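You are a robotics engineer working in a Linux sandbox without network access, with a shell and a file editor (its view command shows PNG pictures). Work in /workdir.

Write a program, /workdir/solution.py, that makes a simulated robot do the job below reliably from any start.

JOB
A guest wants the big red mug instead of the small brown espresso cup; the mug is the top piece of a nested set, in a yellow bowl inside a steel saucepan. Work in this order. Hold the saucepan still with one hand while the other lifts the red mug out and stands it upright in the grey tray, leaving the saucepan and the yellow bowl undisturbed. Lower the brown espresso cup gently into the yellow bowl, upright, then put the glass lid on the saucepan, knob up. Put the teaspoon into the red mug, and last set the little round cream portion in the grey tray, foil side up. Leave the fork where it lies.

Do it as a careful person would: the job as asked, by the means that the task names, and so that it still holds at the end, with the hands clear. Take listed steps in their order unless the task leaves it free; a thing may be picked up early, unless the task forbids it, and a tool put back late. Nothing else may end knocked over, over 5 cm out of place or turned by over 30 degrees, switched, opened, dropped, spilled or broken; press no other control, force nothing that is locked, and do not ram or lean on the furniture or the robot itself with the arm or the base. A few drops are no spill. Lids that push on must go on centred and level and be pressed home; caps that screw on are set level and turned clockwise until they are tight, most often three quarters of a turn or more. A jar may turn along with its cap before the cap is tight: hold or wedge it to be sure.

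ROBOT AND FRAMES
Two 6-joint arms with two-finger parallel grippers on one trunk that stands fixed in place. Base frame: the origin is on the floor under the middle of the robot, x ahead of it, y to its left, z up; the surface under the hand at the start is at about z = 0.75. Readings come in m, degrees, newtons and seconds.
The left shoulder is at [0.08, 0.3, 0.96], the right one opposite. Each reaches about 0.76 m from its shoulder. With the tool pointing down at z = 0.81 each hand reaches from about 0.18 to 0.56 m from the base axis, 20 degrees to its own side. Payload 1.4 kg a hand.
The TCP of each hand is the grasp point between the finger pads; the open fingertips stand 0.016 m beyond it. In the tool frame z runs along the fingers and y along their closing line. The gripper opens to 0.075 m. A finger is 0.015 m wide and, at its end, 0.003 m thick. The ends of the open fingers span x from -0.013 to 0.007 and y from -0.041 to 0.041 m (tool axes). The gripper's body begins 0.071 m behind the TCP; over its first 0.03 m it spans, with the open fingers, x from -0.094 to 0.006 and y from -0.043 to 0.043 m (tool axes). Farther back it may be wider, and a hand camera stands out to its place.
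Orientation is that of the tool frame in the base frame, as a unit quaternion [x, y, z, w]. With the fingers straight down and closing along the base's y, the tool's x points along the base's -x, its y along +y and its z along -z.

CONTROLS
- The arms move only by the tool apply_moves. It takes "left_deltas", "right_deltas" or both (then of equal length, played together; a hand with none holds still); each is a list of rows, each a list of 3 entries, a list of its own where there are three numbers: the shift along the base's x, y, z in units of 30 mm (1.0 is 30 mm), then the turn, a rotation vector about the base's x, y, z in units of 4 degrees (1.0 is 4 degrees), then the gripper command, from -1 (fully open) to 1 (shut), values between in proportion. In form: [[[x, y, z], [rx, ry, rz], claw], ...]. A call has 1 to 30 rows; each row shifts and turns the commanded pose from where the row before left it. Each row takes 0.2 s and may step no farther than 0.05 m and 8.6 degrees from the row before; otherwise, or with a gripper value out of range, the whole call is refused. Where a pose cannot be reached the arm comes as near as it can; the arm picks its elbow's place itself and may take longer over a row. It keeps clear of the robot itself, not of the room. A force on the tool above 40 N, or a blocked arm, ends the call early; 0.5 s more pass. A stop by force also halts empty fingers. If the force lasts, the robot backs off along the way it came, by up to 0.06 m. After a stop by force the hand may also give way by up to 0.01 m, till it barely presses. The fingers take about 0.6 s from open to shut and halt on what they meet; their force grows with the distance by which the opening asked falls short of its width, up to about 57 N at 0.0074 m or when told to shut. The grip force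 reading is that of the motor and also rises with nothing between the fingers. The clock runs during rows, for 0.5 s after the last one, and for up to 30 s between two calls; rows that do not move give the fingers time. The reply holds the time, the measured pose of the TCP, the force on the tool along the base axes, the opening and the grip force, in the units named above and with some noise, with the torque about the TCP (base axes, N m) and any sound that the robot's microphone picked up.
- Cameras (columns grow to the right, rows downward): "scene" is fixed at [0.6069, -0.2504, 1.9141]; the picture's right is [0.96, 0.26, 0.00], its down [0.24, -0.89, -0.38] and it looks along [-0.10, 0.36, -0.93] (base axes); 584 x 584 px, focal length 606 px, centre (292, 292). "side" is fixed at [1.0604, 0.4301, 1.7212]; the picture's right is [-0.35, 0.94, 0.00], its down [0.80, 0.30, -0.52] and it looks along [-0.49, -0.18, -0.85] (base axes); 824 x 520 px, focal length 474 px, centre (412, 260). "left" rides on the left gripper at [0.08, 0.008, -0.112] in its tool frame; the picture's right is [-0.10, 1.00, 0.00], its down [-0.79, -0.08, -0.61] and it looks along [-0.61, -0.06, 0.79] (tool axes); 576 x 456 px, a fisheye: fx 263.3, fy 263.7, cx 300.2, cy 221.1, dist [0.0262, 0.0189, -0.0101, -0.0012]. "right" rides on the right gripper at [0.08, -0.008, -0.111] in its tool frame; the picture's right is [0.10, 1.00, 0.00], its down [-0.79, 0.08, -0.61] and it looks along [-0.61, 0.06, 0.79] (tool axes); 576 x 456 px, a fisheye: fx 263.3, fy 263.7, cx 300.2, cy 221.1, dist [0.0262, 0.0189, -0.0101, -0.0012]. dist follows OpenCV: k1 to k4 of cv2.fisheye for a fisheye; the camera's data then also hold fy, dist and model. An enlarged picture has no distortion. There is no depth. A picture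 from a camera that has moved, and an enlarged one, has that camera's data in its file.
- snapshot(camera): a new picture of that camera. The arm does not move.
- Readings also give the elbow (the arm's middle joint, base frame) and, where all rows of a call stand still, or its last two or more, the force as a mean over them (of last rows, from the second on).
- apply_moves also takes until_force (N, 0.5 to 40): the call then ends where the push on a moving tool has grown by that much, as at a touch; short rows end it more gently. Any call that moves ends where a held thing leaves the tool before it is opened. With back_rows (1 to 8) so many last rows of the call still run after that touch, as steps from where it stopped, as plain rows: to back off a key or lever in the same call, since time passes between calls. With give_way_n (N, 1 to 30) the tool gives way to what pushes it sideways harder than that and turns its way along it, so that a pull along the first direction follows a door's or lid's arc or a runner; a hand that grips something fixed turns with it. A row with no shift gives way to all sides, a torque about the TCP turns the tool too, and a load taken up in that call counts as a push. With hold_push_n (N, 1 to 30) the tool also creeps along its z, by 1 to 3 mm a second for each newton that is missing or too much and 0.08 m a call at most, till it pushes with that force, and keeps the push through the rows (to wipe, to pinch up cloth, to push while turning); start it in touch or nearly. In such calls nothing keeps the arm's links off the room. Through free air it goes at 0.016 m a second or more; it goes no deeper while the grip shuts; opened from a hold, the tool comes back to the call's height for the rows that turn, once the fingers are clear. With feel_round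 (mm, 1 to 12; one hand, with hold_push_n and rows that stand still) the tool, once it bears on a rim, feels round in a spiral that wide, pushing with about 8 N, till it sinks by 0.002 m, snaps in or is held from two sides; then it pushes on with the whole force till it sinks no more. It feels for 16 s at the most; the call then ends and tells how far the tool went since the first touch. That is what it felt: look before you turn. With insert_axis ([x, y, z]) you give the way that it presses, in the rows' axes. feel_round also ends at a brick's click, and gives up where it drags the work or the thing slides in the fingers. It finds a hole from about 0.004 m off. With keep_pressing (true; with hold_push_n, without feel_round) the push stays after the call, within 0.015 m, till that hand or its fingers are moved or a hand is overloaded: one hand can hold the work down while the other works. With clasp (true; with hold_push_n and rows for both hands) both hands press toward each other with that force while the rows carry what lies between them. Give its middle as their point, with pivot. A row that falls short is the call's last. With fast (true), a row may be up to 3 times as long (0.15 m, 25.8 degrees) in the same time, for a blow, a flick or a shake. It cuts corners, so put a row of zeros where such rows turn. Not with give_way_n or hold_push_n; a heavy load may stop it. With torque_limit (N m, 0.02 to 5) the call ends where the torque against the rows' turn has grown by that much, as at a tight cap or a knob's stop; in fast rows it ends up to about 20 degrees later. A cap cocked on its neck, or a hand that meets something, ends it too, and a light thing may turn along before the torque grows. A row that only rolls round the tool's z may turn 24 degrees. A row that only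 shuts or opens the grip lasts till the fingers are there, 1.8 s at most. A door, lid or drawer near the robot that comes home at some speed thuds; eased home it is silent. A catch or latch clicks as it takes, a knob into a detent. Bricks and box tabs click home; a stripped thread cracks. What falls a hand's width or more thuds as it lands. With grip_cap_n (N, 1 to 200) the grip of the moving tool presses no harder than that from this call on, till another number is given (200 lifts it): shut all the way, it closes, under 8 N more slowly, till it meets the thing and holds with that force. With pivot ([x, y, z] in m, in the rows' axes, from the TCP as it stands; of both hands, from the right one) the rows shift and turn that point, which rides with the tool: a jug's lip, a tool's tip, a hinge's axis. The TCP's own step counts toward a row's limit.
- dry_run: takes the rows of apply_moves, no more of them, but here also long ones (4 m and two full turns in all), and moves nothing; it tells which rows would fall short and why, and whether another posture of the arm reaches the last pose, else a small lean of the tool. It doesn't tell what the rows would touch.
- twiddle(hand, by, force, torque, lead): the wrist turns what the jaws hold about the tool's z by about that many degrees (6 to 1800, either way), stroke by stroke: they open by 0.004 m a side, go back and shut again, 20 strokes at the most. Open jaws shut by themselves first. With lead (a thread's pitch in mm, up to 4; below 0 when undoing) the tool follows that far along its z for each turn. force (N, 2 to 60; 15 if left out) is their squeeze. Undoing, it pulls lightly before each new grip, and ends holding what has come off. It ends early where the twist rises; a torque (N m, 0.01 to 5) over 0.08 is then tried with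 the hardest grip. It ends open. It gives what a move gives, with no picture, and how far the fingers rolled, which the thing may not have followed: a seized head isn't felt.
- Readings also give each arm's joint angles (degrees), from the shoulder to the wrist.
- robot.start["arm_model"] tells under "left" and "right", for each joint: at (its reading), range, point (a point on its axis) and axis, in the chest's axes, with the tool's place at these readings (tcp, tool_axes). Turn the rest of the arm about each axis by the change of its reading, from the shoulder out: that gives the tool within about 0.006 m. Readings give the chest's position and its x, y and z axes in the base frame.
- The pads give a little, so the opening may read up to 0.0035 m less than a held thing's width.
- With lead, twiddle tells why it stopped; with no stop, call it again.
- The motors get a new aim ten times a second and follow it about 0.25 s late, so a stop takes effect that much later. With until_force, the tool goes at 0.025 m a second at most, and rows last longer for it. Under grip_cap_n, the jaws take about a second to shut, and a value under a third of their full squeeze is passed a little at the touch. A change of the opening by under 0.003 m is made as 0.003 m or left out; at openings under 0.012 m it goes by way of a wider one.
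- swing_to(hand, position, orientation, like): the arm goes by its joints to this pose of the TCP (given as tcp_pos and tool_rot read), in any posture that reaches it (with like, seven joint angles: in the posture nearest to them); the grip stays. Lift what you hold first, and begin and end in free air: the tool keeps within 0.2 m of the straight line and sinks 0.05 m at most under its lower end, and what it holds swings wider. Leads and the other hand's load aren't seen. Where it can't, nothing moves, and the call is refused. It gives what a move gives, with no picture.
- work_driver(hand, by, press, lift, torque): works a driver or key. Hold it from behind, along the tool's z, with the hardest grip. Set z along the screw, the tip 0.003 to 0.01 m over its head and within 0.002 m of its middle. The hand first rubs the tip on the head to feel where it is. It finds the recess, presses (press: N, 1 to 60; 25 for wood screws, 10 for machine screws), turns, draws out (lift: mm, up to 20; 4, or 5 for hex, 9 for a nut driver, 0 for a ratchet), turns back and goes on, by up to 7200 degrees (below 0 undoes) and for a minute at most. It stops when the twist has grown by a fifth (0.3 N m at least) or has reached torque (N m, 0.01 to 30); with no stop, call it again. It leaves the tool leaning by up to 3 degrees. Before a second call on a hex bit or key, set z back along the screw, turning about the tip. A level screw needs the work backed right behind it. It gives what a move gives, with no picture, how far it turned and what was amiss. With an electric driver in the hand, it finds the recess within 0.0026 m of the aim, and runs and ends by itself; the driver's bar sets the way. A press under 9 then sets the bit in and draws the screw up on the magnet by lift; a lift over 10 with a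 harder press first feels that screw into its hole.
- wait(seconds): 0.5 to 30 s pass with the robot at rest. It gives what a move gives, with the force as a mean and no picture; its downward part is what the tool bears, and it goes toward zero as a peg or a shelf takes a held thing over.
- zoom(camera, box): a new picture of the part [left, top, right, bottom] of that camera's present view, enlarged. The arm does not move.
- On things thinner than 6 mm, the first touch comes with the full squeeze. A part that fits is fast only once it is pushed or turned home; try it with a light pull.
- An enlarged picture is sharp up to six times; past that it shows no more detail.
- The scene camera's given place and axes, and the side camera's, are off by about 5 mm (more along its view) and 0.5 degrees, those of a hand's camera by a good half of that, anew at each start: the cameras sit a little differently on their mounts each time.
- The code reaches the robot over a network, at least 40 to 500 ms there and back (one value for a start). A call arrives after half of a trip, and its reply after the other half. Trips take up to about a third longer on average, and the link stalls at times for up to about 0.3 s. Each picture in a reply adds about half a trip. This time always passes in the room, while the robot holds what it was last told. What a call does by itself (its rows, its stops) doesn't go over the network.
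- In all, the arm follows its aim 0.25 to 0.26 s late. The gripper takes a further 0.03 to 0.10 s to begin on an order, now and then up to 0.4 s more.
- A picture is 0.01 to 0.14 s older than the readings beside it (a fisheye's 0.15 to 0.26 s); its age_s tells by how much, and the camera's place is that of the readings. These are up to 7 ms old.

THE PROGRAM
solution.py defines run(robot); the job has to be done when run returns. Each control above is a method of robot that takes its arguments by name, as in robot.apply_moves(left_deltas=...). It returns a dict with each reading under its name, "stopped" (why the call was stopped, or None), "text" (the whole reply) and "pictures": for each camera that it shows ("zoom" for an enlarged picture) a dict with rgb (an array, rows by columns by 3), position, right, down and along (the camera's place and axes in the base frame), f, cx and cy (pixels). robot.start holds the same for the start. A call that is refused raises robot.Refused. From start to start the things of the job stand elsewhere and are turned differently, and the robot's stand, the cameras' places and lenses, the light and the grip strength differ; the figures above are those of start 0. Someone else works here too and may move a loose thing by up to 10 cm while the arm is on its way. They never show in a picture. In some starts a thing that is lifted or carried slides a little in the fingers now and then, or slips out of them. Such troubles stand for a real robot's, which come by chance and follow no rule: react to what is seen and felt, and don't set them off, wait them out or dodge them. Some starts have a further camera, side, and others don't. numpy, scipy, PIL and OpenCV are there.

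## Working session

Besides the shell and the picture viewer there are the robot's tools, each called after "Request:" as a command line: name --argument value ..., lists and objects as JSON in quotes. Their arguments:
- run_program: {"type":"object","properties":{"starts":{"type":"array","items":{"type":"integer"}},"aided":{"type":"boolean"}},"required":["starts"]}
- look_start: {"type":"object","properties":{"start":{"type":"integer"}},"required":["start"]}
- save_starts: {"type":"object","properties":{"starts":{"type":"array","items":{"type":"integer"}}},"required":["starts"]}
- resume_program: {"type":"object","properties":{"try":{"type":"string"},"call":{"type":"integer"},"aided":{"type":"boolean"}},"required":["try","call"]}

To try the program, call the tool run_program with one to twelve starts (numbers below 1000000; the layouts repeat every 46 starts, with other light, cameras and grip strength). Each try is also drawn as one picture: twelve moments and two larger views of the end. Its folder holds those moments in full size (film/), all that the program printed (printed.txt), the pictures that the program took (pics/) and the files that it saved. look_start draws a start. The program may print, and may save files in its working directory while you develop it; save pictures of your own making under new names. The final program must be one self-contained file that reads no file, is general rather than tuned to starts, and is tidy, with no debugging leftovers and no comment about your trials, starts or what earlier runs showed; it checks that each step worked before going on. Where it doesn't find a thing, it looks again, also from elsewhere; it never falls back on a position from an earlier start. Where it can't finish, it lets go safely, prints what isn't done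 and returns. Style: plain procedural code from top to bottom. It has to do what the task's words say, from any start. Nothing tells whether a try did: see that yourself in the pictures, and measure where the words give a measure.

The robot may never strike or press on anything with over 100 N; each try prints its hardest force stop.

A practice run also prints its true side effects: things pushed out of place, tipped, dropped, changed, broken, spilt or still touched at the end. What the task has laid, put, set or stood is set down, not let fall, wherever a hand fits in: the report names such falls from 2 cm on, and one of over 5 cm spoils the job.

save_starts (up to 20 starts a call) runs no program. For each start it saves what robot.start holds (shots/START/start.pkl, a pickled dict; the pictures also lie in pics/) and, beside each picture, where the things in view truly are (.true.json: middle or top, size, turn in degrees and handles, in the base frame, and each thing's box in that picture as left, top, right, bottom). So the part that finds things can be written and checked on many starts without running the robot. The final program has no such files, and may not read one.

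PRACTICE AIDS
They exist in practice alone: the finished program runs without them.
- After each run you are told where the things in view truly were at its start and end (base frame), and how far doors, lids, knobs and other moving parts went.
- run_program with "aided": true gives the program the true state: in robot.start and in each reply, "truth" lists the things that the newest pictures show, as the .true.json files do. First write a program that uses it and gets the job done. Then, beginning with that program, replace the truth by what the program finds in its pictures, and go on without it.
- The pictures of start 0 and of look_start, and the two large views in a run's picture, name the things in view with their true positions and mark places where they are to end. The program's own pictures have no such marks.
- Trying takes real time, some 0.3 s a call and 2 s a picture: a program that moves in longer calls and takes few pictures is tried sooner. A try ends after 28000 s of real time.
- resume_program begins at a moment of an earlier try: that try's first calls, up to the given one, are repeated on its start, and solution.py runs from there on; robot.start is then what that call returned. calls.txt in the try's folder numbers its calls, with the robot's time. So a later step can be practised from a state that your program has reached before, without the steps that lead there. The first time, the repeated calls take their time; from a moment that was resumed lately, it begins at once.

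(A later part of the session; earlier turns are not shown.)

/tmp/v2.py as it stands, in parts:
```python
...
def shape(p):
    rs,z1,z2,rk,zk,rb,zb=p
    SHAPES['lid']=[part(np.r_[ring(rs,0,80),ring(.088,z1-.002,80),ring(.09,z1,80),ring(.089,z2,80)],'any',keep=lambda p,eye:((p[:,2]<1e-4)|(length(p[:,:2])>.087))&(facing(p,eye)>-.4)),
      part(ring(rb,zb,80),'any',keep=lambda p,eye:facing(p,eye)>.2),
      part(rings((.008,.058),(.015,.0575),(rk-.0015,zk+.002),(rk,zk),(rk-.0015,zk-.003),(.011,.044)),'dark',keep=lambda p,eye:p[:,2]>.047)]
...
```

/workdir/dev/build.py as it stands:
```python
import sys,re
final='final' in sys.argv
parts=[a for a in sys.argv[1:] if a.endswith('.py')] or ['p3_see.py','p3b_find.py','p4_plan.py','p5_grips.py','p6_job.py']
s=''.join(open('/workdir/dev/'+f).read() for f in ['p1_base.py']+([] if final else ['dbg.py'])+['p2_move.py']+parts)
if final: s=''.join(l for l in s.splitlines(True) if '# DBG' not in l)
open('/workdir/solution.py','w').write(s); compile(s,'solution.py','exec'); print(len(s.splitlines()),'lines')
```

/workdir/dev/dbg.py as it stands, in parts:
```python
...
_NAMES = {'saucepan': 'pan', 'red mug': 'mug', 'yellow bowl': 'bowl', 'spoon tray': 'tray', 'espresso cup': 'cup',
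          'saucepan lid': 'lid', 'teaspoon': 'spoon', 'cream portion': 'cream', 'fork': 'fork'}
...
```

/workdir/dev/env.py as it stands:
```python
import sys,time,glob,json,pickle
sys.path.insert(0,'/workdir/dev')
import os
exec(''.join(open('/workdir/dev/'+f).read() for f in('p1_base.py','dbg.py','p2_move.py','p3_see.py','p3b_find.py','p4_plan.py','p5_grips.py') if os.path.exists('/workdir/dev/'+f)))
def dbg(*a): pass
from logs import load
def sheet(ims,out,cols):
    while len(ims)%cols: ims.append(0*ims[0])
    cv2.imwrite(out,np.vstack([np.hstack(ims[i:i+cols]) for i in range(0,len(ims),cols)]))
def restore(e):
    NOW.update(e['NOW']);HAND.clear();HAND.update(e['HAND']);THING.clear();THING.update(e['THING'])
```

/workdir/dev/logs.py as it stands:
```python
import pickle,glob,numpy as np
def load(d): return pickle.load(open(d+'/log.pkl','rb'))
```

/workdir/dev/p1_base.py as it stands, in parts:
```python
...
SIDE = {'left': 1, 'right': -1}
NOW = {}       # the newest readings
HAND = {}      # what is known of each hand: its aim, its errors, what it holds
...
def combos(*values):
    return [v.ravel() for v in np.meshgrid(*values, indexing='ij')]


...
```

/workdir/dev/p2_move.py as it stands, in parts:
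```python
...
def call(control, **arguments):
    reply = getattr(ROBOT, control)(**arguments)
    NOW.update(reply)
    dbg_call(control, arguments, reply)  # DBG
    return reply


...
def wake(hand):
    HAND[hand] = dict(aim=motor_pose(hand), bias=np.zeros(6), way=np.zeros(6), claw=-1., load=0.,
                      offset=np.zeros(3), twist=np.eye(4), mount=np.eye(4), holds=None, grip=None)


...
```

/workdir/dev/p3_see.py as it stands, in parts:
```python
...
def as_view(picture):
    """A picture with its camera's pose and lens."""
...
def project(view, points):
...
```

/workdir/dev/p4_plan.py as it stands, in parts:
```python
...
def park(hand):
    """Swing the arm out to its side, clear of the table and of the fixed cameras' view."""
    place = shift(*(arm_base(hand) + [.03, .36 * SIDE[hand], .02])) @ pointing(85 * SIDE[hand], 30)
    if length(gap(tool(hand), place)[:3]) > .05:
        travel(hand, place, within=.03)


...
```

```bash
cd /workdir; cat > dev/x_collect.py <<'E'


def run(robot):
    global ROBOT
    ROBOT = robot
    NOW.update(robot.start)
    for hand in SIDE:
        wake(hand)
    for hand in SIDE:
        park(hand)
    out = dict(start=robot.start['pictures'], NOW0={a: b for a, b in robot.start.items() if a.startswith(('left_', 'right_'))})
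    out['scene'] = call('snapshot', camera='scene')['pictures']['scene']
    if 'side' in robot.start['pictures']:
        out['side'] = call('snapshot', camera='side')['pictures']['side']
    whole = as_view(out['scene'])
    px = project(whole, np.c_[tuple(combos([.17, .9], [-.45, .68], [.75]))])
    H, W = whole['rgb'].shape[:2]
    lo = np.clip(px.min(0), 0, [W, H]).astype(int); hi = np.clip(px.max(0), 0, [W, H]).astype(int)
    w, h = W // 3, H // 3
    out['tiles'] = []
    for x in range(lo[0], hi[0] - 20, w):
        for y in range(lo[1], hi[1] - 20, h):
            a, b = int(min(x, W - w)), int(min(y, H - h))
            box = [a, b, a + w, b + h]
            out['tiles'].append((box, call('zoom', camera='scene', box=box)['pictures']['zoom']))
    out.update(truth=dict(_TRUTH), HAND=HAND, NOW={a: b for a, b in NOW.items() if a.startswith(('left_', 'right_'))})
    _pickle.dump(out, open('data.pkl', 'wb'))
    print(W, H, len(out['tiles']), out['tiles'][0][1]['rgb'].shape, 'side' in out, sorted(set(_NAMES.values()) - set(_TRUTH)))
E
python3 dev/build.py p3_see.py p3b_find.py p4_plan.py x_collect.py; df -h /workdir | tail -1; du -sh runs; for s in 46 47 48 49 50 51 52 53 54 55 56 57 58 59; do ls shots/$s/pics | grep -c side.png; done | tr '\n' ' '
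```

```text
937 lines
/dev/vda        252G  2.4G   79G   3% /
551M	runs
1 1 1 1 1 1 1 1 1 1 1 1 1 1 
```

Request:
run_program --starts '[460,461,462,463,464,465,466,467,468,469,470,471]' --aided true

```text
start 460: the program ran to its end; ended at 16 s after 10 calls; force stops 0; side effects: none; picture: runs/018_start460/film.png
truly, at the start (base frame, m): saucepan middle [0.467, 0.13, 0.799], turned 180.0 degrees; red mug middle [0.526, 0.13, 0.823], turned -180.0 degrees; spoon tray middle [0.478, -0.097, 0.764], turned -98.0 degrees; yellow bowl middle [0.544, 0.13, 0.785], turned -180.0 degrees; espresso cup middle [0.487, 0.373, 0.78], turned 75.0 degrees; saucepan lid middle [0.793, 0.309, 0.779], turned 56.0 degrees; teaspoon middle [0.237, 0.425, 0.755], turned -89.0 degrees; cream portion middle [0.263, -0.12, 0.759], turned -172.0 degrees; fork middle [0.75, -0.15, 0.756], turned -180.0 degrees
truly, at the end (base frame, m): saucepan middle [0.467, 0.13, 0.799], turned 180.0 degrees; red mug middle [0.526, 0.13, 0.823], turned -180.0 degrees; spoon tray middle [0.478, -0.097, 0.764], turned -98.0 degrees; yellow bowl middle [0.544, 0.13, 0.785], turned -180.0 degrees; espresso cup middle [0.487, 0.373, 0.78], turned 75.0 degrees; saucepan lid middle [0.793, 0.309, 0.779], turned 56.0 degrees; teaspoon middle [0.237, 0.425, 0.755], turned -89.0 degrees; cream portion middle [0.263, -0.12, 0.759], turned -172.0 degrees
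584 584 4 (584, 584, 3) True []

start 461: the program ran to its end; ended at 21 s after 15 calls; force stops 0; side effects: none; picture: runs/018_start461/film.png
truly, at the start (base frame, m): saucepan middle [0.517, 0.18, 0.799], turned 180.0 degrees; red mug middle [0.576, 0.18, 0.823], turned -180.0 degrees; spoon tray middle [0.465, -0.161, 0.764], turned 52.0 degrees; yellow bowl middle [0.594, 0.18, 0.785], turned -180.0 degrees; espresso cup middle [0.501, 0.39, 0.78], turned 77.0 degrees; saucepan lid middle [0.77, 0.391, 0.779], turned 178.0 degrees; teaspoon middle [0.304, 0.36, 0.755], turned -103.0 degrees; cream portion middle [0.465, 0.051, 0.759], turned 158.0 degrees; fork middle [0.8, -0.1, 0.756], turned -180.0 degrees
truly, at the end (base frame, m): saucepan middle [0.517, 0.18, 0.799], turned 180.0 degrees; red mug middle [0.576, 0.18, 0.823], turned -180.0 degrees; spoon tray middle [0.465, -0.161, 0.764], turned 52.0 degrees; yellow bowl middle [0.594, 0.18, 0.785], turned -180.0 degrees; espresso cup middle [0.501, 0.39, 0.78], turned 77.0 degrees; saucepan lid middle [0.77, 0.391, 0.779], turned 178.0 degrees; teaspoon middle [0.304, 0.36, 0.755], turned -103.0 degrees; cream portion middle [0.465, 0.051, 0.759], turned 158.0 degrees
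584 584 9 (584, 584, 3) True []

start 462: the program ran to its end; ended at 21 s after 15 calls; force stops 0; side effects: none; picture: runs/018_start462/film.png
truly, at the start (base frame, m): saucepan middle [0.517, 0.13, 0.799], turned 180.0 degrees; red mug middle [0.576, 0.13, 0.823], turned -180.0 degrees; spoon tray middle [0.514, -0.22, 0.764], turned -5.0 degrees; yellow bowl middle [0.594, 0.13, 0.785], turned -180.0 degrees; espresso cup middle [0.448, 0.441, 0.78], turned -1.0 degrees; saucepan lid middle [0.661, 0.394, 0.779], turned 97.0 degrees; teaspoon middle [0.312, 0.439, 0.755], turned 139.0 degrees; cream portion middle [0.343, -0.058, 0.759], turned 58.0 degrees; fork middle [0.8, -0.15, 0.756], turned -180.0 degrees
truly, at the end (base frame, m): saucepan middle [0.517, 0.13, 0.799], turned 180.0 degrees; red mug middle [0.576, 0.13, 0.823], turned -180.0 degrees; spoon tray middle [0.514, -0.22, 0.764], turned -5.0 degrees; yellow bowl middle [0.594, 0.13, 0.785], turned -180.0 degrees; espresso cup middle [0.448, 0.441, 0.78], turned -1.0 degrees; saucepan lid middle [0.661, 0.394, 0.779], turned 97.0 degrees; teaspoon middle [0.312, 0.439, 0.755], turned 139.0 degrees; cream portion middle [0.343, -0.058, 0.759], turned 58.0 degrees
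584 584 9 (584, 584, 3) True []

start 463: the program ran to its end; ended at 20 s after 15 calls; force stops 0; side effects: none; picture: runs/018_start463/film.png
truly, at the start (base frame, m): saucepan middle [0.467, 0.13, 0.799], turned 180.0 degrees; red mug middle [0.526, 0.13, 0.823], turned -180.0 degrees; spoon tray middle [0.526, -0.116, 0.764], turned 3.0 degrees; yellow bowl middle [0.544, 0.13, 0.785], turned -180.0 degrees; espresso cup middle [0.468, 0.314, 0.78], turned -88.0 degrees; saucepan lid middle [0.804, 0.316, 0.779], turned 28.0 degrees; teaspoon middle [0.242, 0.351, 0.755], turned 118.0 degrees; cream portion middle [0.309, -0.086, 0.759], turned -32.0 degrees; fork middle [0.75, -0.15, 0.756], turned -180.0 degrees
truly, at the end (base frame, m): saucepan middle [0.467, 0.13, 0.799], turned 180.0 degrees; red mug middle [0.526, 0.13, 0.823], turned -180.0 degrees; spoon tray middle [0.526, -0.116, 0.764], turned 3.0 degrees; yellow bowl middle [0.544, 0.13, 0.785], turned -180.0 degrees; espresso cup middle [0.468, 0.314, 0.78], turned -88.0 degrees; saucepan lid middle [0.804, 0.316, 0.779], turned 28.0 degrees; teaspoon middle [0.242, 0.351, 0.755], turned 118.0 degrees; cream portion middle [0.309, -0.086, 0.759], turned -32.0 degrees
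584 584 9 (584, 584, 3) True []

start 464: the program ran to its end; ended at 21 s after 15 calls; force stops 0; side effects: none; picture: runs/018_start464/film.png
truly, at the start (base frame, m): saucepan middle [0.467, 0.13, 0.799], turned 180.0 degrees; red mug middle [0.526, 0.13, 0.823], turned -180.0 degrees; spoon tray middle [0.452, -0.192, 0.764], turned 179.0 degrees; yellow bowl middle [0.544, 0.13, 0.785], turned -180.0 degrees; espresso cup middle [0.448, 0.407, 0.78], turned 77.0 degrees; saucepan lid middle [0.77, 0.343, 0.779], turned -19.0 degrees; teaspoon middle [0.413, 0.272, 0.755], turned 4.0 degrees; cream portion middle [0.244, -0.006, 0.759], turned 66.0 degrees; fork middle [0.75, -0.15, 0.756], turned -180.0 degrees
truly, at the end (base frame, m): saucepan middle [0.467, 0.13, 0.799], turned 180.0 degrees; red mug middle [0.526, 0.13, 0.823], turned -180.0 degrees; spoon tray middle [0.452, -0.192, 0.764], turned 179.0 degrees; yellow bowl middle [0.544, 0.13, 0.785], turned -180.0 degrees; espresso cup middle [0.448, 0.407, 0.78], turned 77.0 degrees; saucepan lid middle [0.77, 0.343, 0.779], turned -19.0 degrees; teaspoon middle [0.413, 0.272, 0.755], turned 4.0 degrees; cream portion middle [0.244, -0.006, 0.759], turned 66.0 degrees
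584 584 9 (584, 584, 3) True []

start 465: the program ran to its end; ended at 19 s after 12 calls; force stops 0; side effects: none; picture: runs/018_start465/film.png
truly, at the start (base frame, m): saucepan middle [0.467, 0.18, 0.799], turned 180.0 degrees; red mug middle [0.526, 0.18, 0.823], turned -180.0 degrees; spoon tray middle [0.492, -0.242, 0.764], turned 140.0 degrees; yellow bowl middle [0.544, 0.18, 0.785], turned -180.0 degrees; espresso cup middle [0.54, 0.425, 0.78], turned 116.0 degrees; saucepan lid middle [0.73, 0.45, 0.779], turned -180.0 degrees; teaspoon middle [0.323, 0.479, 0.755], turned -158.0 degrees; cream portion middle [0.301, 0.039, 0.759], turned 95.0 degrees; fork middle [0.75, -0.1, 0.756], turned -180.0 degrees
truly, at the end (base frame, m): saucepan middle [0.467, 0.18, 0.799], turned 180.0 degrees; red mug middle [0.526, 0.18, 0.823], turned -180.0 degrees; spoon tray middle [0.492, -0.242, 0.764], turned 140.0 degrees; yellow bowl middle [0.544, 0.18, 0.785], turned -180.0 degrees; espresso cup middle [0.54, 0.425, 0.78], turned 116.0 degrees; saucepan lid middle [0.73, 0.45, 0.779], turned -180.0 degrees; teaspoon middle [0.323, 0.479, 0.755], turned -158.0 degrees; cream portion middle [0.301, 0.039, 0.759], turned 95.0 degrees
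584 584 6 (584, 584, 3) True []

start 466: the program ran to its end; ended at 21 s after 15 calls; force stops 0; side effects: none; picture: runs/018_start466/film.png
truly, at the start (base frame, m): saucepan middle [0.467, 0.13, 0.799], turned 180.0 degrees; red mug middle [0.526, 0.13, 0.823], turned -180.0 degrees; spoon tray middle [0.456, -0.189, 0.764], turned -5.0 degrees; yellow bowl middle [0.544, 0.13, 0.785], turned -180.0 degrees; espresso cup middle [0.529, 0.393, 0.78], turned 23.0 degrees; saucepan lid middle [0.785, 0.337, 0.779], turned -10.0 degrees; teaspoon middle [0.351, 0.434, 0.755], turned -23.0 degrees; cream portion middle [0.251, 0.085, 0.759], turned -76.0 degrees; fork middle [0.75, -0.15, 0.756], turned -180.0 degrees
truly, at the end (base frame, m): saucepan middle [0.467, 0.13, 0.799], turned 180.0 degrees; red mug middle [0.526, 0.13, 0.823], turned -180.0 degrees; spoon tray middle [0.456, -0.189, 0.764], turned -5.0 degrees; yellow bowl middle [0.544, 0.13, 0.785], turned -180.0 degrees; espresso cup middle [0.529, 0.393, 0.78], turned 23.0 degrees; saucepan lid middle [0.785, 0.337, 0.779], turned -10.0 degrees; teaspoon middle [0.351, 0.434, 0.755], turned -23.0 degrees; cream portion middle [0.251, 0.085, 0.759], turned -76.0 degrees
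584 584 9 (584, 584, 3) True []

start 467: the program ran to its end; ended at 17 s after 15 calls; force stops 0; side effects: none; picture: runs/018_start467/film.png
truly, at the start (base frame, m): saucepan middle [0.467, 0.13, 0.799], turned 180.0 degrees; red mug middle [0.526, 0.13, 0.823], turned -180.0 degrees; spoon tray middle [0.401, -0.267, 0.764], turned 77.0 degrees; yellow bowl middle [0.544, 0.13, 0.785], turned -180.0 degrees; espresso cup middle [0.528, 0.362, 0.78], turned -8.0 degrees; saucepan lid middle [0.789, 0.391, 0.779], turned -168.0 degrees; teaspoon middle [0.375, 0.385, 0.755], turned 77.0 degrees; cream portion middle [0.316, -0.053, 0.759], turned 150.0 degrees; fork middle [0.75, -0.15, 0.756], turned -180.0 degrees
truly, at the end (base frame, m): saucepan middle [0.467, 0.13, 0.799], turned 180.0 degrees; red mug middle [0.526, 0.13, 0.823], turned -180.0 degrees; spoon tray middle [0.401, -0.267, 0.764], turned 77.0 degrees; yellow bowl middle [0.544, 0.13, 0.785], turned -180.0 degrees; espresso cup middle [0.528, 0.362, 0.78], turned -8.0 degrees; saucepan lid middle [0.789, 0.391, 0.779], turned -168.0 degrees; teaspoon middle [0.375, 0.385, 0.755], turned 77.0 degrees; cream portion middle [0.316, -0.053, 0.759], turned 150.0 degrees
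584 584 9 (584, 584, 3) True []

start 468: the program ran to its end; ended at 16 s after 12 calls; force stops 0; side effects: none; picture: runs/018_start468/film.png
truly, at the start (base frame, m): saucepan middle [0.417, 0.18, 0.799], turned 180.0 degrees; red mug middle [0.476, 0.18, 0.823], turned -180.0 degrees; spoon tray middle [0.458, -0.211, 0.764], turned -178.0 degrees; yellow bowl middle [0.494, 0.18, 0.785], turned -180.0 degrees; espresso cup middle [0.46, 0.436, 0.78], turned 145.0 degrees; saucepan lid middle [0.767, 0.43, 0.779], turned -12.0 degrees; teaspoon middle [0.243, 0.515, 0.755], turned 16.0 degrees; cream portion middle [0.377, -0.011, 0.759], turned 9.0 degrees; fork middle [0.7, -0.1, 0.756], turned -180.0 degrees
truly, at the end (base frame, m): saucepan middle [0.417, 0.18, 0.799], turned 180.0 degrees; red mug middle [0.476, 0.18, 0.823], turned -180.0 degrees; spoon tray middle [0.458, -0.211, 0.764], turned -178.0 degrees; yellow bowl middle [0.494, 0.18, 0.785], turned -180.0 degrees; espresso cup middle [0.46, 0.436, 0.78], turned 145.0 degrees; saucepan lid middle [0.767, 0.43, 0.779], turned -12.0 degrees; teaspoon middle [0.243, 0.515, 0.755], turned 16.0 degrees; cream portion middle [0.377, -0.011, 0.759], turned 9.0 degrees
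584 584 6 (584, 584, 3) True []

start 469: the program ran to its end; ended at 19 s after 12 calls; force stops 0; side effects: none; picture: runs/018_start469/film.png
truly, at the start (base frame, m): saucepan middle [0.467, 0.13, 0.799], turned 180.0 degrees; red mug middle [0.526, 0.13, 0.823], turned -180.0 degrees; spoon tray middle [0.433, -0.294, 0.764], turned -88.0 degrees; yellow bowl middle [0.544, 0.13, 0.785], turned -180.0 degrees; espresso cup middle [0.466, 0.373, 0.78], turned -5.0 degrees; saucepan lid middle [0.729, 0.356, 0.779], turned 87.0 degrees; teaspoon middle [0.287, 0.376, 0.755], turned -82.0 degrees; cream portion middle [0.318, -0.078, 0.759], turned -165.0 degrees; fork middle [0.75, -0.15, 0.756], turned -180.0 degrees
truly, at the end (base frame, m): saucepan middle [0.467, 0.13, 0.799], turned 180.0 degrees; red mug middle [0.526, 0.13, 0.823], turned -180.0 degrees; spoon tray middle [0.433, -0.294, 0.764], turned -88.0 degrees; yellow bowl middle [0.544, 0.13, 0.785], turned -180.0 degrees; espresso cup middle [0.466, 0.373, 0.78], turned -5.0 degrees; saucepan lid middle [0.729, 0.356, 0.779], turned 87.0 degrees; teaspoon middle [0.287, 0.376, 0.755], turned -82.0 degrees; cream portion middle [0.318, -0.078, 0.759], turned -165.0 degrees
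584 584 6 (584, 584, 3) True []

start 470: the program ran to its end; ended at 16 s after 15 calls; force stops 0; side effects: none; picture: runs/018_start470/film.png
truly, at the start (base frame, m): saucepan middle [0.467, 0.13, 0.799], turned 180.0 degrees; red mug middle [0.526, 0.13, 0.823], turned -180.0 degrees; spoon tray middle [0.431, -0.281, 0.764], turned 89.0 degrees; yellow bowl middle [0.544, 0.13, 0.785], turned -180.0 degrees; espresso cup middle [0.337, 0.435, 0.78], turned 173.0 degrees; saucepan lid middle [0.666, 0.362, 0.779], turned 30.0 degrees; teaspoon middle [0.447, 0.357, 0.755], turned -117.0 degrees; cream portion middle [0.268, -0.059, 0.759], turned 90.0 degrees; fork middle [0.75, -0.15, 0.756], turned -180.0 degrees
truly, at the end (base frame, m): saucepan middle [0.467, 0.13, 0.799], turned 180.0 degrees; red mug middle [0.526, 0.13, 0.823], turned -180.0 degrees; spoon tray middle [0.431, -0.281, 0.764], turned 89.0 degrees; yellow bowl middle [0.544, 0.13, 0.785], turned -180.0 degrees; espresso cup middle [0.337, 0.435, 0.78], turned 173.0 degrees; saucepan lid middle [0.666, 0.362, 0.779], turned 30.0 degrees; teaspoon middle [0.447, 0.357, 0.755], turned -117.0 degrees; cream portion middle [0.268, -0.059, 0.759], turned 90.0 degrees
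584 584 9 (584, 584, 3) True []

start 471: the program ran to its end; ended at 20 s after 15 calls; force stops 0; side effects: none; picture: runs/018_start471/film.png
truly, at the start (base frame, m): saucepan middle [0.467, 0.13, 0.799], turned 180.0 degrees; red mug middle [0.526, 0.13, 0.823], turned -180.0 degrees; spoon tray middle [0.516, -0.3, 0.764], turned -175.0 degrees; yellow bowl middle [0.544, 0.13, 0.785], turned -180.0 degrees; espresso cup middle [0.386, 0.433, 0.78], turned -168.0 degrees; saucepan lid middle [0.783, 0.362, 0.779], turned 158.0 degrees; teaspoon middle [0.313, 0.322, 0.755], turned 148.0 degrees; cream portion middle [0.258, -0.036, 0.759], turned 116.0 degrees; fork middle [0.75, -0.15, 0.756], turned -180.0 degrees
truly, at the end (base frame, m): saucepan middle [0.467, 0.13, 0.799], turned 180.0 degrees; red mug middle [0.526, 0.13, 0.823], turned -180.0 degrees; spoon tray middle [0.516, -0.3, 0.764], turned -175.0 degrees; yellow bowl middle [0.544, 0.13, 0.785], turned -180.0 degrees; espresso cup middle [0.386, 0.433, 0.78], turned -168.0 degrees; saucepan lid middle [0.783, 0.362, 0.779], turned 158.0 degrees; teaspoon middle [0.313, 0.322, 0.755], turned 148.0 degrees; cream portion middle [0.258, -0.036, 0.759], turned 116.0 degrees
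584 584 9 (584, 584, 3) True []
```

Request:
run_program --starts '[472,477,479,480,482,485,488,492,493,496,499,503]' --aided true

```text
start 472: the program ran to its end; ended at 19 s after 15 calls; force stops 0; side effects: none; picture: runs/019_start472/film.png
truly, at the start (base frame, m): saucepan middle [0.417, 0.18, 0.799], turned 180.0 degrees; red mug middle [0.476, 0.18, 0.823], turned -180.0 degrees; spoon tray middle [0.445, -0.169, 0.764], turned 84.0 degrees; yellow bowl middle [0.494, 0.18, 0.785], turned -180.0 degrees; espresso cup middle [0.485, 0.408, 0.78], turned -79.0 degrees; saucepan lid middle [0.675, 0.42, 0.779], turned -65.0 degrees; teaspoon middle [0.233, 0.465, 0.755], turned -14.0 degrees; cream portion middle [0.366, 0.023, 0.759], turned -2.0 degrees; fork middle [0.7, -0.1, 0.756], turned -180.0 degrees
truly, at the end (base frame, m): saucepan middle [0.417, 0.18, 0.799], turned 180.0 degrees; red mug middle [0.476, 0.18, 0.823], turned -180.0 degrees; spoon tray middle [0.445, -0.169, 0.764], turned 84.0 degrees; yellow bowl middle [0.494, 0.18, 0.785], turned -180.0 degrees; espresso cup middle [0.485, 0.408, 0.78], turned -79.0 degrees; saucepan lid middle [0.675, 0.42, 0.779], turned -65.0 degrees; teaspoon middle [0.233, 0.465, 0.755], turned -14.0 degrees; cream portion middle [0.366, 0.023, 0.759], turned -2.0 degrees
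584 584 9 (584, 584, 3) True []

start 477: the program ran to its end; ended at 16 s after 12 calls; force stops 0; side effects: none; picture: runs/019_start477/film.png
truly, at the start (base frame, m): saucepan middle [0.467, 0.18, 0.799], turned 180.0 degrees; red mug middle [0.526, 0.18, 0.823], turned -180.0 degrees; spoon tray middle [0.457, -0.162, 0.764], turned -88.0 degrees; yellow bowl middle [0.544, 0.18, 0.785], turned -180.0 degrees; espresso cup middle [0.525, 0.474, 0.78], turned -162.0 degrees; saucepan lid middle [0.715, 0.424, 0.779], turned 106.0 degrees; teaspoon middle [0.259, 0.386, 0.754], turned -9.0 degrees; cream portion middle [0.464, 0.015, 0.759], turned 61.0 degrees; fork middle [0.75, -0.1, 0.756], turned -180.0 degrees
truly, at the end (base frame, m): saucepan middle [0.467, 0.18, 0.799], turned 180.0 degrees; red mug middle [0.526, 0.18, 0.823], turned -180.0 degrees; spoon tray middle [0.457, -0.162, 0.764], turned -88.0 degrees; yellow bowl middle [0.544, 0.18, 0.785], turned -180.0 degrees; espresso cup middle [0.525, 0.474, 0.78], turned -162.0 degrees; saucepan lid middle [0.715, 0.424, 0.779], turned 106.0 degrees; teaspoon middle [0.259, 0.386, 0.754], turned -9.0 degrees; cream portion middle [0.464, 0.015, 0.759], turned 61.0 degrees
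584 584 6 (584, 584, 3) True []

start 479: the program ran to its end; ended at 20 s after 15 calls; force stops 0; side effects: none; picture: runs/019_start479/film.png
truly, at the start (base frame, m): saucepan middle [0.467, 0.18, 0.799], turned 180.0 degrees; red mug middle [0.526, 0.18, 0.823], turned -180.0 degrees; spoon tray middle [0.41, -0.235, 0.764], turned 107.0 degrees; yellow bowl middle [0.544, 0.18, 0.785], turned -180.0 degrees; espresso cup middle [0.462, 0.354, 0.78], turned 0.0 degrees; saucepan lid middle [0.68, 0.422, 0.779], turned -62.0 degrees; teaspoon middle [0.294, 0.465, 0.755], turned 21.0 degrees; cream portion middle [0.248, 0.092, 0.759], turned 27.0 degrees; fork middle [0.75, -0.1, 0.756], turned -180.0 degrees
truly, at the end (base frame, m): saucepan middle [0.467, 0.18, 0.799], turned 180.0 degrees; red mug middle [0.526, 0.18, 0.823], turned -180.0 degrees; spoon tray middle [0.41, -0.235, 0.764], turned 107.0 degrees; yellow bowl middle [0.544, 0.18, 0.785], turned -180.0 degrees; espresso cup middle [0.462, 0.354, 0.78], turned 0.0 degrees; saucepan lid middle [0.68, 0.422, 0.779], turned -62.0 degrees; teaspoon middle [0.294, 0.465, 0.755], turned 21.0 degrees; cream portion middle [0.248, 0.092, 0.759], turned 27.0 degrees
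584 584 9 (584, 584, 3) True []

start 480: the program ran to its end; ended at 17 s after 10 calls; force stops 0; side effects: none; picture: runs/019_start480/film.png
truly, at the start (base frame, m): saucepan middle [0.367, 0.23, 0.799], turned 180.0 degrees; red mug middle [0.426, 0.23, 0.823], turned -180.0 degrees; spoon tray middle [0.326, -0.146, 0.764], turned -149.0 degrees; yellow bowl middle [0.444, 0.23, 0.785], turned -180.0 degrees; espresso cup middle [0.345, 0.508, 0.78], turned -180.0 degrees; saucepan lid middle [0.764, 0.471, 0.779], turned 16.0 degrees; teaspoon middle [0.211, 0.589, 0.755], turned -82.0 degrees; cream portion middle [0.343, 0.064, 0.759], turned -19.0 degrees; fork middle [0.65, -0.05, 0.756], turned -180.0 degrees
truly, at the end (base frame, m): saucepan middle [0.367, 0.23, 0.799], turned 180.0 degrees; red mug middle [0.426, 0.23, 0.823], turned -180.0 degrees; spoon tray middle [0.326, -0.146, 0.764], turned -149.0 degrees; yellow bowl middle [0.444, 0.23, 0.785], turned -180.0 degrees; espresso cup middle [0.345, 0.508, 0.78], turned -180.0 degrees; saucepan lid middle [0.764, 0.471, 0.779], turned 16.0 degrees; teaspoon middle [0.211, 0.589, 0.755], turned -82.0 degrees; cream portion middle [0.343, 0.064, 0.759], turned -19.0 degrees
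584 584 4 (584, 584, 3) True []

start 482: the program ran to its end; ended at 22 s after 15 calls; force stops 0; side effects: none; picture: runs/019_start482/film.png
truly, at the start (base frame, m): saucepan middle [0.467, 0.13, 0.799], turned 180.0 degrees; red mug middle [0.526, 0.13, 0.823], turned -180.0 degrees; spoon tray middle [0.459, -0.259, 0.764], turned -20.0 degrees; yellow bowl middle [0.544, 0.13, 0.785], turned -180.0 degrees; espresso cup middle [0.4, 0.385, 0.78], turned 30.0 degrees; saucepan lid middle [0.605, 0.365, 0.779], turned 4.0 degrees; teaspoon middle [0.245, 0.345, 0.755], turned -69.0 degrees; cream portion middle [0.298, 0.0, 0.759], turned -16.0 degrees; fork middle [0.75, -0.15, 0.756], turned -180.0 degrees
truly, at the end (base frame, m): saucepan middle [0.467, 0.13, 0.799], turned 180.0 degrees; red mug middle [0.526, 0.13, 0.823], turned -180.0 degrees; spoon tray middle [0.459, -0.259, 0.764], turned -20.0 degrees; yellow bowl middle [0.544, 0.13, 0.785], turned -180.0 degrees; espresso cup middle [0.4, 0.385, 0.78], turned 30.0 degrees; saucepan lid middle [0.605, 0.365, 0.779], turned 4.0 degrees; teaspoon middle [0.245, 0.345, 0.755], turned -69.0 degrees; cream portion middle [0.298, 0.0, 0.759], turned -16.0 degrees
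584 584 9 (584, 584, 3) True []

start 485: the program ran to its end; ended at 19 s after 15 calls; force stops 0; side effects: none; picture: runs/019_start485/film.png
truly, at the start (base frame, m): saucepan middle [0.467, 0.13, 0.799], turned 180.0 degrees; red mug middle [0.526, 0.13, 0.823], turned -180.0 degrees; spoon tray middle [0.458, -0.26, 0.764], turned 110.0 degrees; yellow bowl middle [0.544, 0.13, 0.785], turned -180.0 degrees; espresso cup middle [0.475, 0.43, 0.78], turned -53.0 degrees; saucepan lid middle [0.818, 0.35, 0.779], turned -11.0 degrees; teaspoon middle [0.315, 0.349, 0.755], turned 168.0 degrees; cream portion middle [0.413, -0.006, 0.759], turned 170.0 degrees; fork middle [0.75, -0.15, 0.756], turned -180.0 degrees
truly, at the end (base frame, m): saucepan middle [0.467, 0.13, 0.799], turned 180.0 degrees; red mug middle [0.526, 0.13, 0.823], turned -180.0 degrees; spoon tray middle [0.458, -0.26, 0.764], turned 110.0 degrees; yellow bowl middle [0.544, 0.13, 0.785], turned -180.0 degrees; espresso cup middle [0.475, 0.43, 0.78], turned -53.0 degrees; saucepan lid middle [0.818, 0.35, 0.779], turned -11.0 degrees; teaspoon middle [0.315, 0.349, 0.755], turned 168.0 degrees; cream portion middle [0.413, -0.006, 0.759], turned 170.0 degrees
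584 584 9 (584, 584, 3) True []

start 488: the program ran to its end; ended at 18 s after 12 calls; force stops 0; side effects: none; picture: runs/019_start488/film.png
truly, at the start (base frame, m): saucepan middle [0.467, 0.13, 0.799], turned 180.0 degrees; red mug middle [0.526, 0.13, 0.823], turned -180.0 degrees; spoon tray middle [0.558, -0.303, 0.764], turned 3.0 degrees; yellow bowl middle [0.544, 0.13, 0.785], turned -180.0 degrees; espresso cup middle [0.563, 0.331, 0.78], turned 108.0 degrees; saucepan lid middle [0.725, 0.338, 0.779], turned -93.0 degrees; teaspoon middle [0.274, 0.346, 0.755], turned -73.0 degrees; cream portion middle [0.256, 0.109, 0.759], turned -20.0 degrees; fork middle [0.75, -0.15, 0.756], turned -180.0 degrees
truly, at the end (base frame, m): saucepan middle [0.467, 0.13, 0.799], turned 180.0 degrees; red mug middle [0.526, 0.13, 0.823], turned -180.0 degrees; spoon tray middle [0.558, -0.303, 0.764], turned 3.0 degrees; yellow bowl middle [0.544, 0.13, 0.785], turned -180.0 degrees; espresso cup middle [0.563, 0.331, 0.78], turned 108.0 degrees; saucepan lid middle [0.725, 0.338, 0.779], turned -93.0 degrees; teaspoon middle [0.274, 0.346, 0.755], turned -73.0 degrees; cream portion middle [0.256, 0.109, 0.759], turned -20.0 degrees
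584 584 6 (584, 584, 3) True []

start 492: the program ran to its end; ended at 19 s after 15 calls; force stops 0; side effects: none; picture: runs/019_start492/film.png
truly, at the start (base frame, m): saucepan middle [0.417, 0.18, 0.799], turned 180.0 degrees; red mug middle [0.476, 0.18, 0.823], turned -180.0 degrees; spoon tray middle [0.41, -0.203, 0.764], turned 59.0 degrees; yellow bowl middle [0.494, 0.18, 0.785], turned -180.0 degrees; espresso cup middle [0.45, 0.421, 0.78], turned 170.0 degrees; saucepan lid middle [0.762, 0.426, 0.779], turned -71.0 degrees; teaspoon middle [0.235, 0.378, 0.755], turned 81.0 degrees; cream portion middle [0.38, 0.019, 0.759], turned 36.0 degrees; fork middle [0.7, -0.1, 0.756], turned -180.0 degrees
truly, at the end (base frame, m): saucepan middle [0.417, 0.18, 0.799], turned 180.0 degrees; red mug middle [0.476, 0.18, 0.823], turned -180.0 degrees; spoon tray middle [0.41, -0.203, 0.764], turned 59.0 degrees; yellow bowl middle [0.494, 0.18, 0.785], turned -180.0 degrees; espresso cup middle [0.45, 0.421, 0.78], turned 170.0 degrees; saucepan lid middle [0.762, 0.426, 0.779], turned -71.0 degrees; teaspoon middle [0.235, 0.378, 0.755], turned 81.0 degrees; cream portion middle [0.38, 0.019, 0.759], turned 36.0 degrees
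584 584 9 (584, 584, 3) True []

start 493: the program ran to its end; ended at 17 s after 12 calls; force stops 0; side effects: none; picture: runs/019_start493/film.png
truly, at the start (base frame, m): saucepan middle [0.417, 0.18, 0.799], turned 180.0 degrees; red mug middle [0.476, 0.18, 0.823], turned -180.0 degrees; spoon tray middle [0.406, -0.131, 0.764], turned -120.0 degrees; yellow bowl middle [0.494, 0.18, 0.785], turned -180.0 degrees; espresso cup middle [0.438, 0.435, 0.78], turned 143.0 degrees; saucepan lid middle [0.782, 0.412, 0.779], turned 100.0 degrees; teaspoon middle [0.228, 0.396, 0.755], turned 40.0 degrees; cream portion middle [0.211, -0.053, 0.759], turned 6.0 degrees; fork middle [0.7, -0.1, 0.756], turned -180.0 degrees
truly, at the end (base frame, m): saucepan middle [0.417, 0.18, 0.799], turned 180.0 degrees; red mug middle [0.476, 0.18, 0.823], turned -180.0 degrees; spoon tray middle [0.406, -0.131, 0.764], turned -120.0 degrees; yellow bowl middle [0.494, 0.18, 0.785], turned -180.0 degrees; espresso cup middle [0.438, 0.435, 0.78], turned 143.0 degrees; saucepan lid middle [0.782, 0.412, 0.779], turned 100.0 degrees; teaspoon middle [0.228, 0.396, 0.755], turned 40.0 degrees; cream portion middle [0.211, -0.053, 0.759], turned 6.0 degrees
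584 584 6 (584, 584, 3) True []

start 496: the program ran to its end; ended at 16 s after 12 calls; force stops 0; side effects: none; picture: runs/019_start496/film.png
truly, at the start (base frame, m): saucepan middle [0.467, 0.13, 0.799], turned 180.0 degrees; red mug middle [0.526, 0.13, 0.823], turned -180.0 degrees; spoon tray middle [0.523, -0.245, 0.764], turned -171.0 degrees; yellow bowl middle [0.544, 0.13, 0.785], turned -180.0 degrees; espresso cup middle [0.51, 0.395, 0.78], turned -172.0 degrees; saucepan lid middle [0.808, 0.362, 0.779], turned 55.0 degrees; teaspoon middle [0.269, 0.48, 0.755], turned -47.0 degrees; cream portion middle [0.255, -0.012, 0.759], turned 40.0 degrees; fork middle [0.75, -0.15, 0.756], turned -180.0 degrees
truly, at the end (base frame, m): saucepan middle [0.467, 0.13, 0.799], turned 180.0 degrees; red mug middle [0.526, 0.13, 0.823], turned -180.0 degrees; spoon tray middle [0.523, -0.245, 0.764], turned -171.0 degrees; yellow bowl middle [0.544, 0.13, 0.785], turned -180.0 degrees; espresso cup middle [0.51, 0.395, 0.78], turned -172.0 degrees; saucepan lid middle [0.808, 0.362, 0.779], turned 55.0 degrees; teaspoon middle [0.269, 0.48, 0.755], turned -47.0 degrees; cream portion middle [0.255, -0.012, 0.759], turned 40.0 degrees
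584 584 6 (584, 584, 3) True []

start 499: the program ran to its end; ended at 20 s after 15 calls; force stops 0; side effects: none; picture: runs/019_start499/film.png
truly, at the start (base frame, m): saucepan middle [0.467, 0.13, 0.799], turned 180.0 degrees; red mug middle [0.526, 0.13, 0.823], turned -180.0 degrees; spoon tray middle [0.374, -0.226, 0.764], turned -55.0 degrees; yellow bowl middle [0.544, 0.13, 0.785], turned -180.0 degrees; espresso cup middle [0.492, 0.348, 0.78], turned -156.0 degrees; saucepan lid middle [0.714, 0.355, 0.779], turned 163.0 degrees; teaspoon middle [0.303, 0.337, 0.755], turned 40.0 degrees; cream portion middle [0.265, -0.003, 0.759], turned -54.0 degrees; fork middle [0.75, -0.15, 0.756], turned -180.0 degrees
truly, at the end (base frame, m): saucepan middle [0.467, 0.13, 0.799], turned 180.0 degrees; red mug middle [0.526, 0.13, 0.823], turned -180.0 degrees; spoon tray middle [0.374, -0.226, 0.764], turned -55.0 degrees; yellow bowl middle [0.544, 0.13, 0.785], turned -180.0 degrees; espresso cup middle [0.492, 0.348, 0.78], turned -156.0 degrees; saucepan lid middle [0.714, 0.355, 0.779], turned 163.0 degrees; teaspoon middle [0.303, 0.337, 0.755], turned 40.0 degrees; cream portion middle [0.265, -0.003, 0.759], turned -54.0 degrees
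584 584 9 (584, 584, 3) True []

start 503: the program ran to its end; ended at 17 s after 12 calls; force stops 0; side effects: none; picture: runs/019_start503/film.png
truly, at the start (base frame, m): saucepan middle [0.467, 0.13, 0.799], turned 180.0 degrees; red mug middle [0.526, 0.13, 0.823], turned -180.0 degrees; spoon tray middle [0.47, -0.226, 0.764], turned -5.0 degrees; yellow bowl middle [0.544, 0.13, 0.785], turned -180.0 degrees; espresso cup middle [0.36, 0.441, 0.78], turned -125.0 degrees; saucepan lid middle [0.799, 0.33, 0.779], turned 36.0 degrees; teaspoon middle [0.423, 0.331, 0.755], turned 5.0 degrees; cream portion middle [0.315, -0.091, 0.759], turned 168.0 degrees; fork middle [0.75, -0.15, 0.756], turned -180.0 degrees
truly, at the end (base frame, m): saucepan middle [0.467, 0.13, 0.799], turned 180.0 degrees; red mug middle [0.526, 0.13, 0.823], turned -180.0 degrees; spoon tray middle [0.47, -0.226, 0.764], turned -5.0 degrees; yellow bowl middle [0.544, 0.13, 0.785], turned -180.0 degrees; espresso cup middle [0.36, 0.441, 0.78], turned -125.0 degrees; saucepan lid middle [0.799, 0.33, 0.779], turned 36.0 degrees; teaspoon middle [0.423, 0.331, 0.755], turned 5.0 degrees; cream portion middle [0.315, -0.091, 0.759], turned 168.0 degrees
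584 584 6 (584, 584, 3) True []
```

```bash
cd /workdir; cat > dev/data.py <<'E'
def mosaic(d):
    H,W=d['scene']['rgb'].shape[:2]
    p=dict(d['scene']); k=W/(W//3)
    big=cv2.resize(np.asarray(p['rgb']),None,fx=k,fy=k,interpolation=cv2.INTER_CUBIC)
    for box,t in d['tiles']:
        x,y=int(round(box[0]*k)),int(round(box[1]*k)); t=np.asarray(t['rgb'])
        h,w=big[y:y+H,x:x+W].shape[:2]; big[y:y+h,x:x+w]=t[:h,:w]
    p.update(rgb=big,f=p['f']*k,cx=p['cx']*k,cy=p['cy']*k)
    return p
DATA=sorted(glob.glob('/workdir/runs/01[89]_*/data.pkl'))
E
cat > /tmp/a2.py <<'E'
exec(open('/workdir/dev/env.py').read()); exec(open('/workdir/dev/data.py').read())
ims=[]
for f in DATA:
    d=pickle.load(open(f,'rb')); v=as_view(mosaic(d))
    if not ims: print({k:x for k,x in d['tiles'][1][1].items() if k!='rgb'},d['tiles'][1][0],{k:x for k,x in d['scene'].items() if k!='rgb'})
    c=project(v,d['truth']['spoon'][:3,3]).astype(int)
    im=cv2.getRectSubPix(v['rgb'],(210,210),(float(c[0]),float(c[1])))[...,::-1].clip(0,255).astype(np.uint8).copy()
    cv2.putText(im,f.split('start')[1][:3],(2,12),0,.4,(255,0,0)); ims.append(im)
sheet(ims,'/tmp/s.jpg',6)
E
python3 /tmp/a2.py
```

```text
{'position': array([0.524, 0.371, 1.945]), 'right': array([-0.998,  0.06 ,  0.   ]), 'down': array([ 0.059,  0.988, -0.146]), 'along': array([-0.009, -0.146, -0.989]), 'f': 1262.1, 'cx': 415.4, 'cy': 54.2, 'age_s': 0.022} [154, 274, 348, 468] {'position': array([0.524, 0.371, 1.945]), 'right': array([-0.998,  0.06 ,  0.   ]), 'down': array([ 0.059,  0.988, -0.146]), 'along': array([-0.009, -0.146, -0.989]), 'f': 419.2, 'cx': 292.0, 'cy': 292.0, 'age_s': 0.053}
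```

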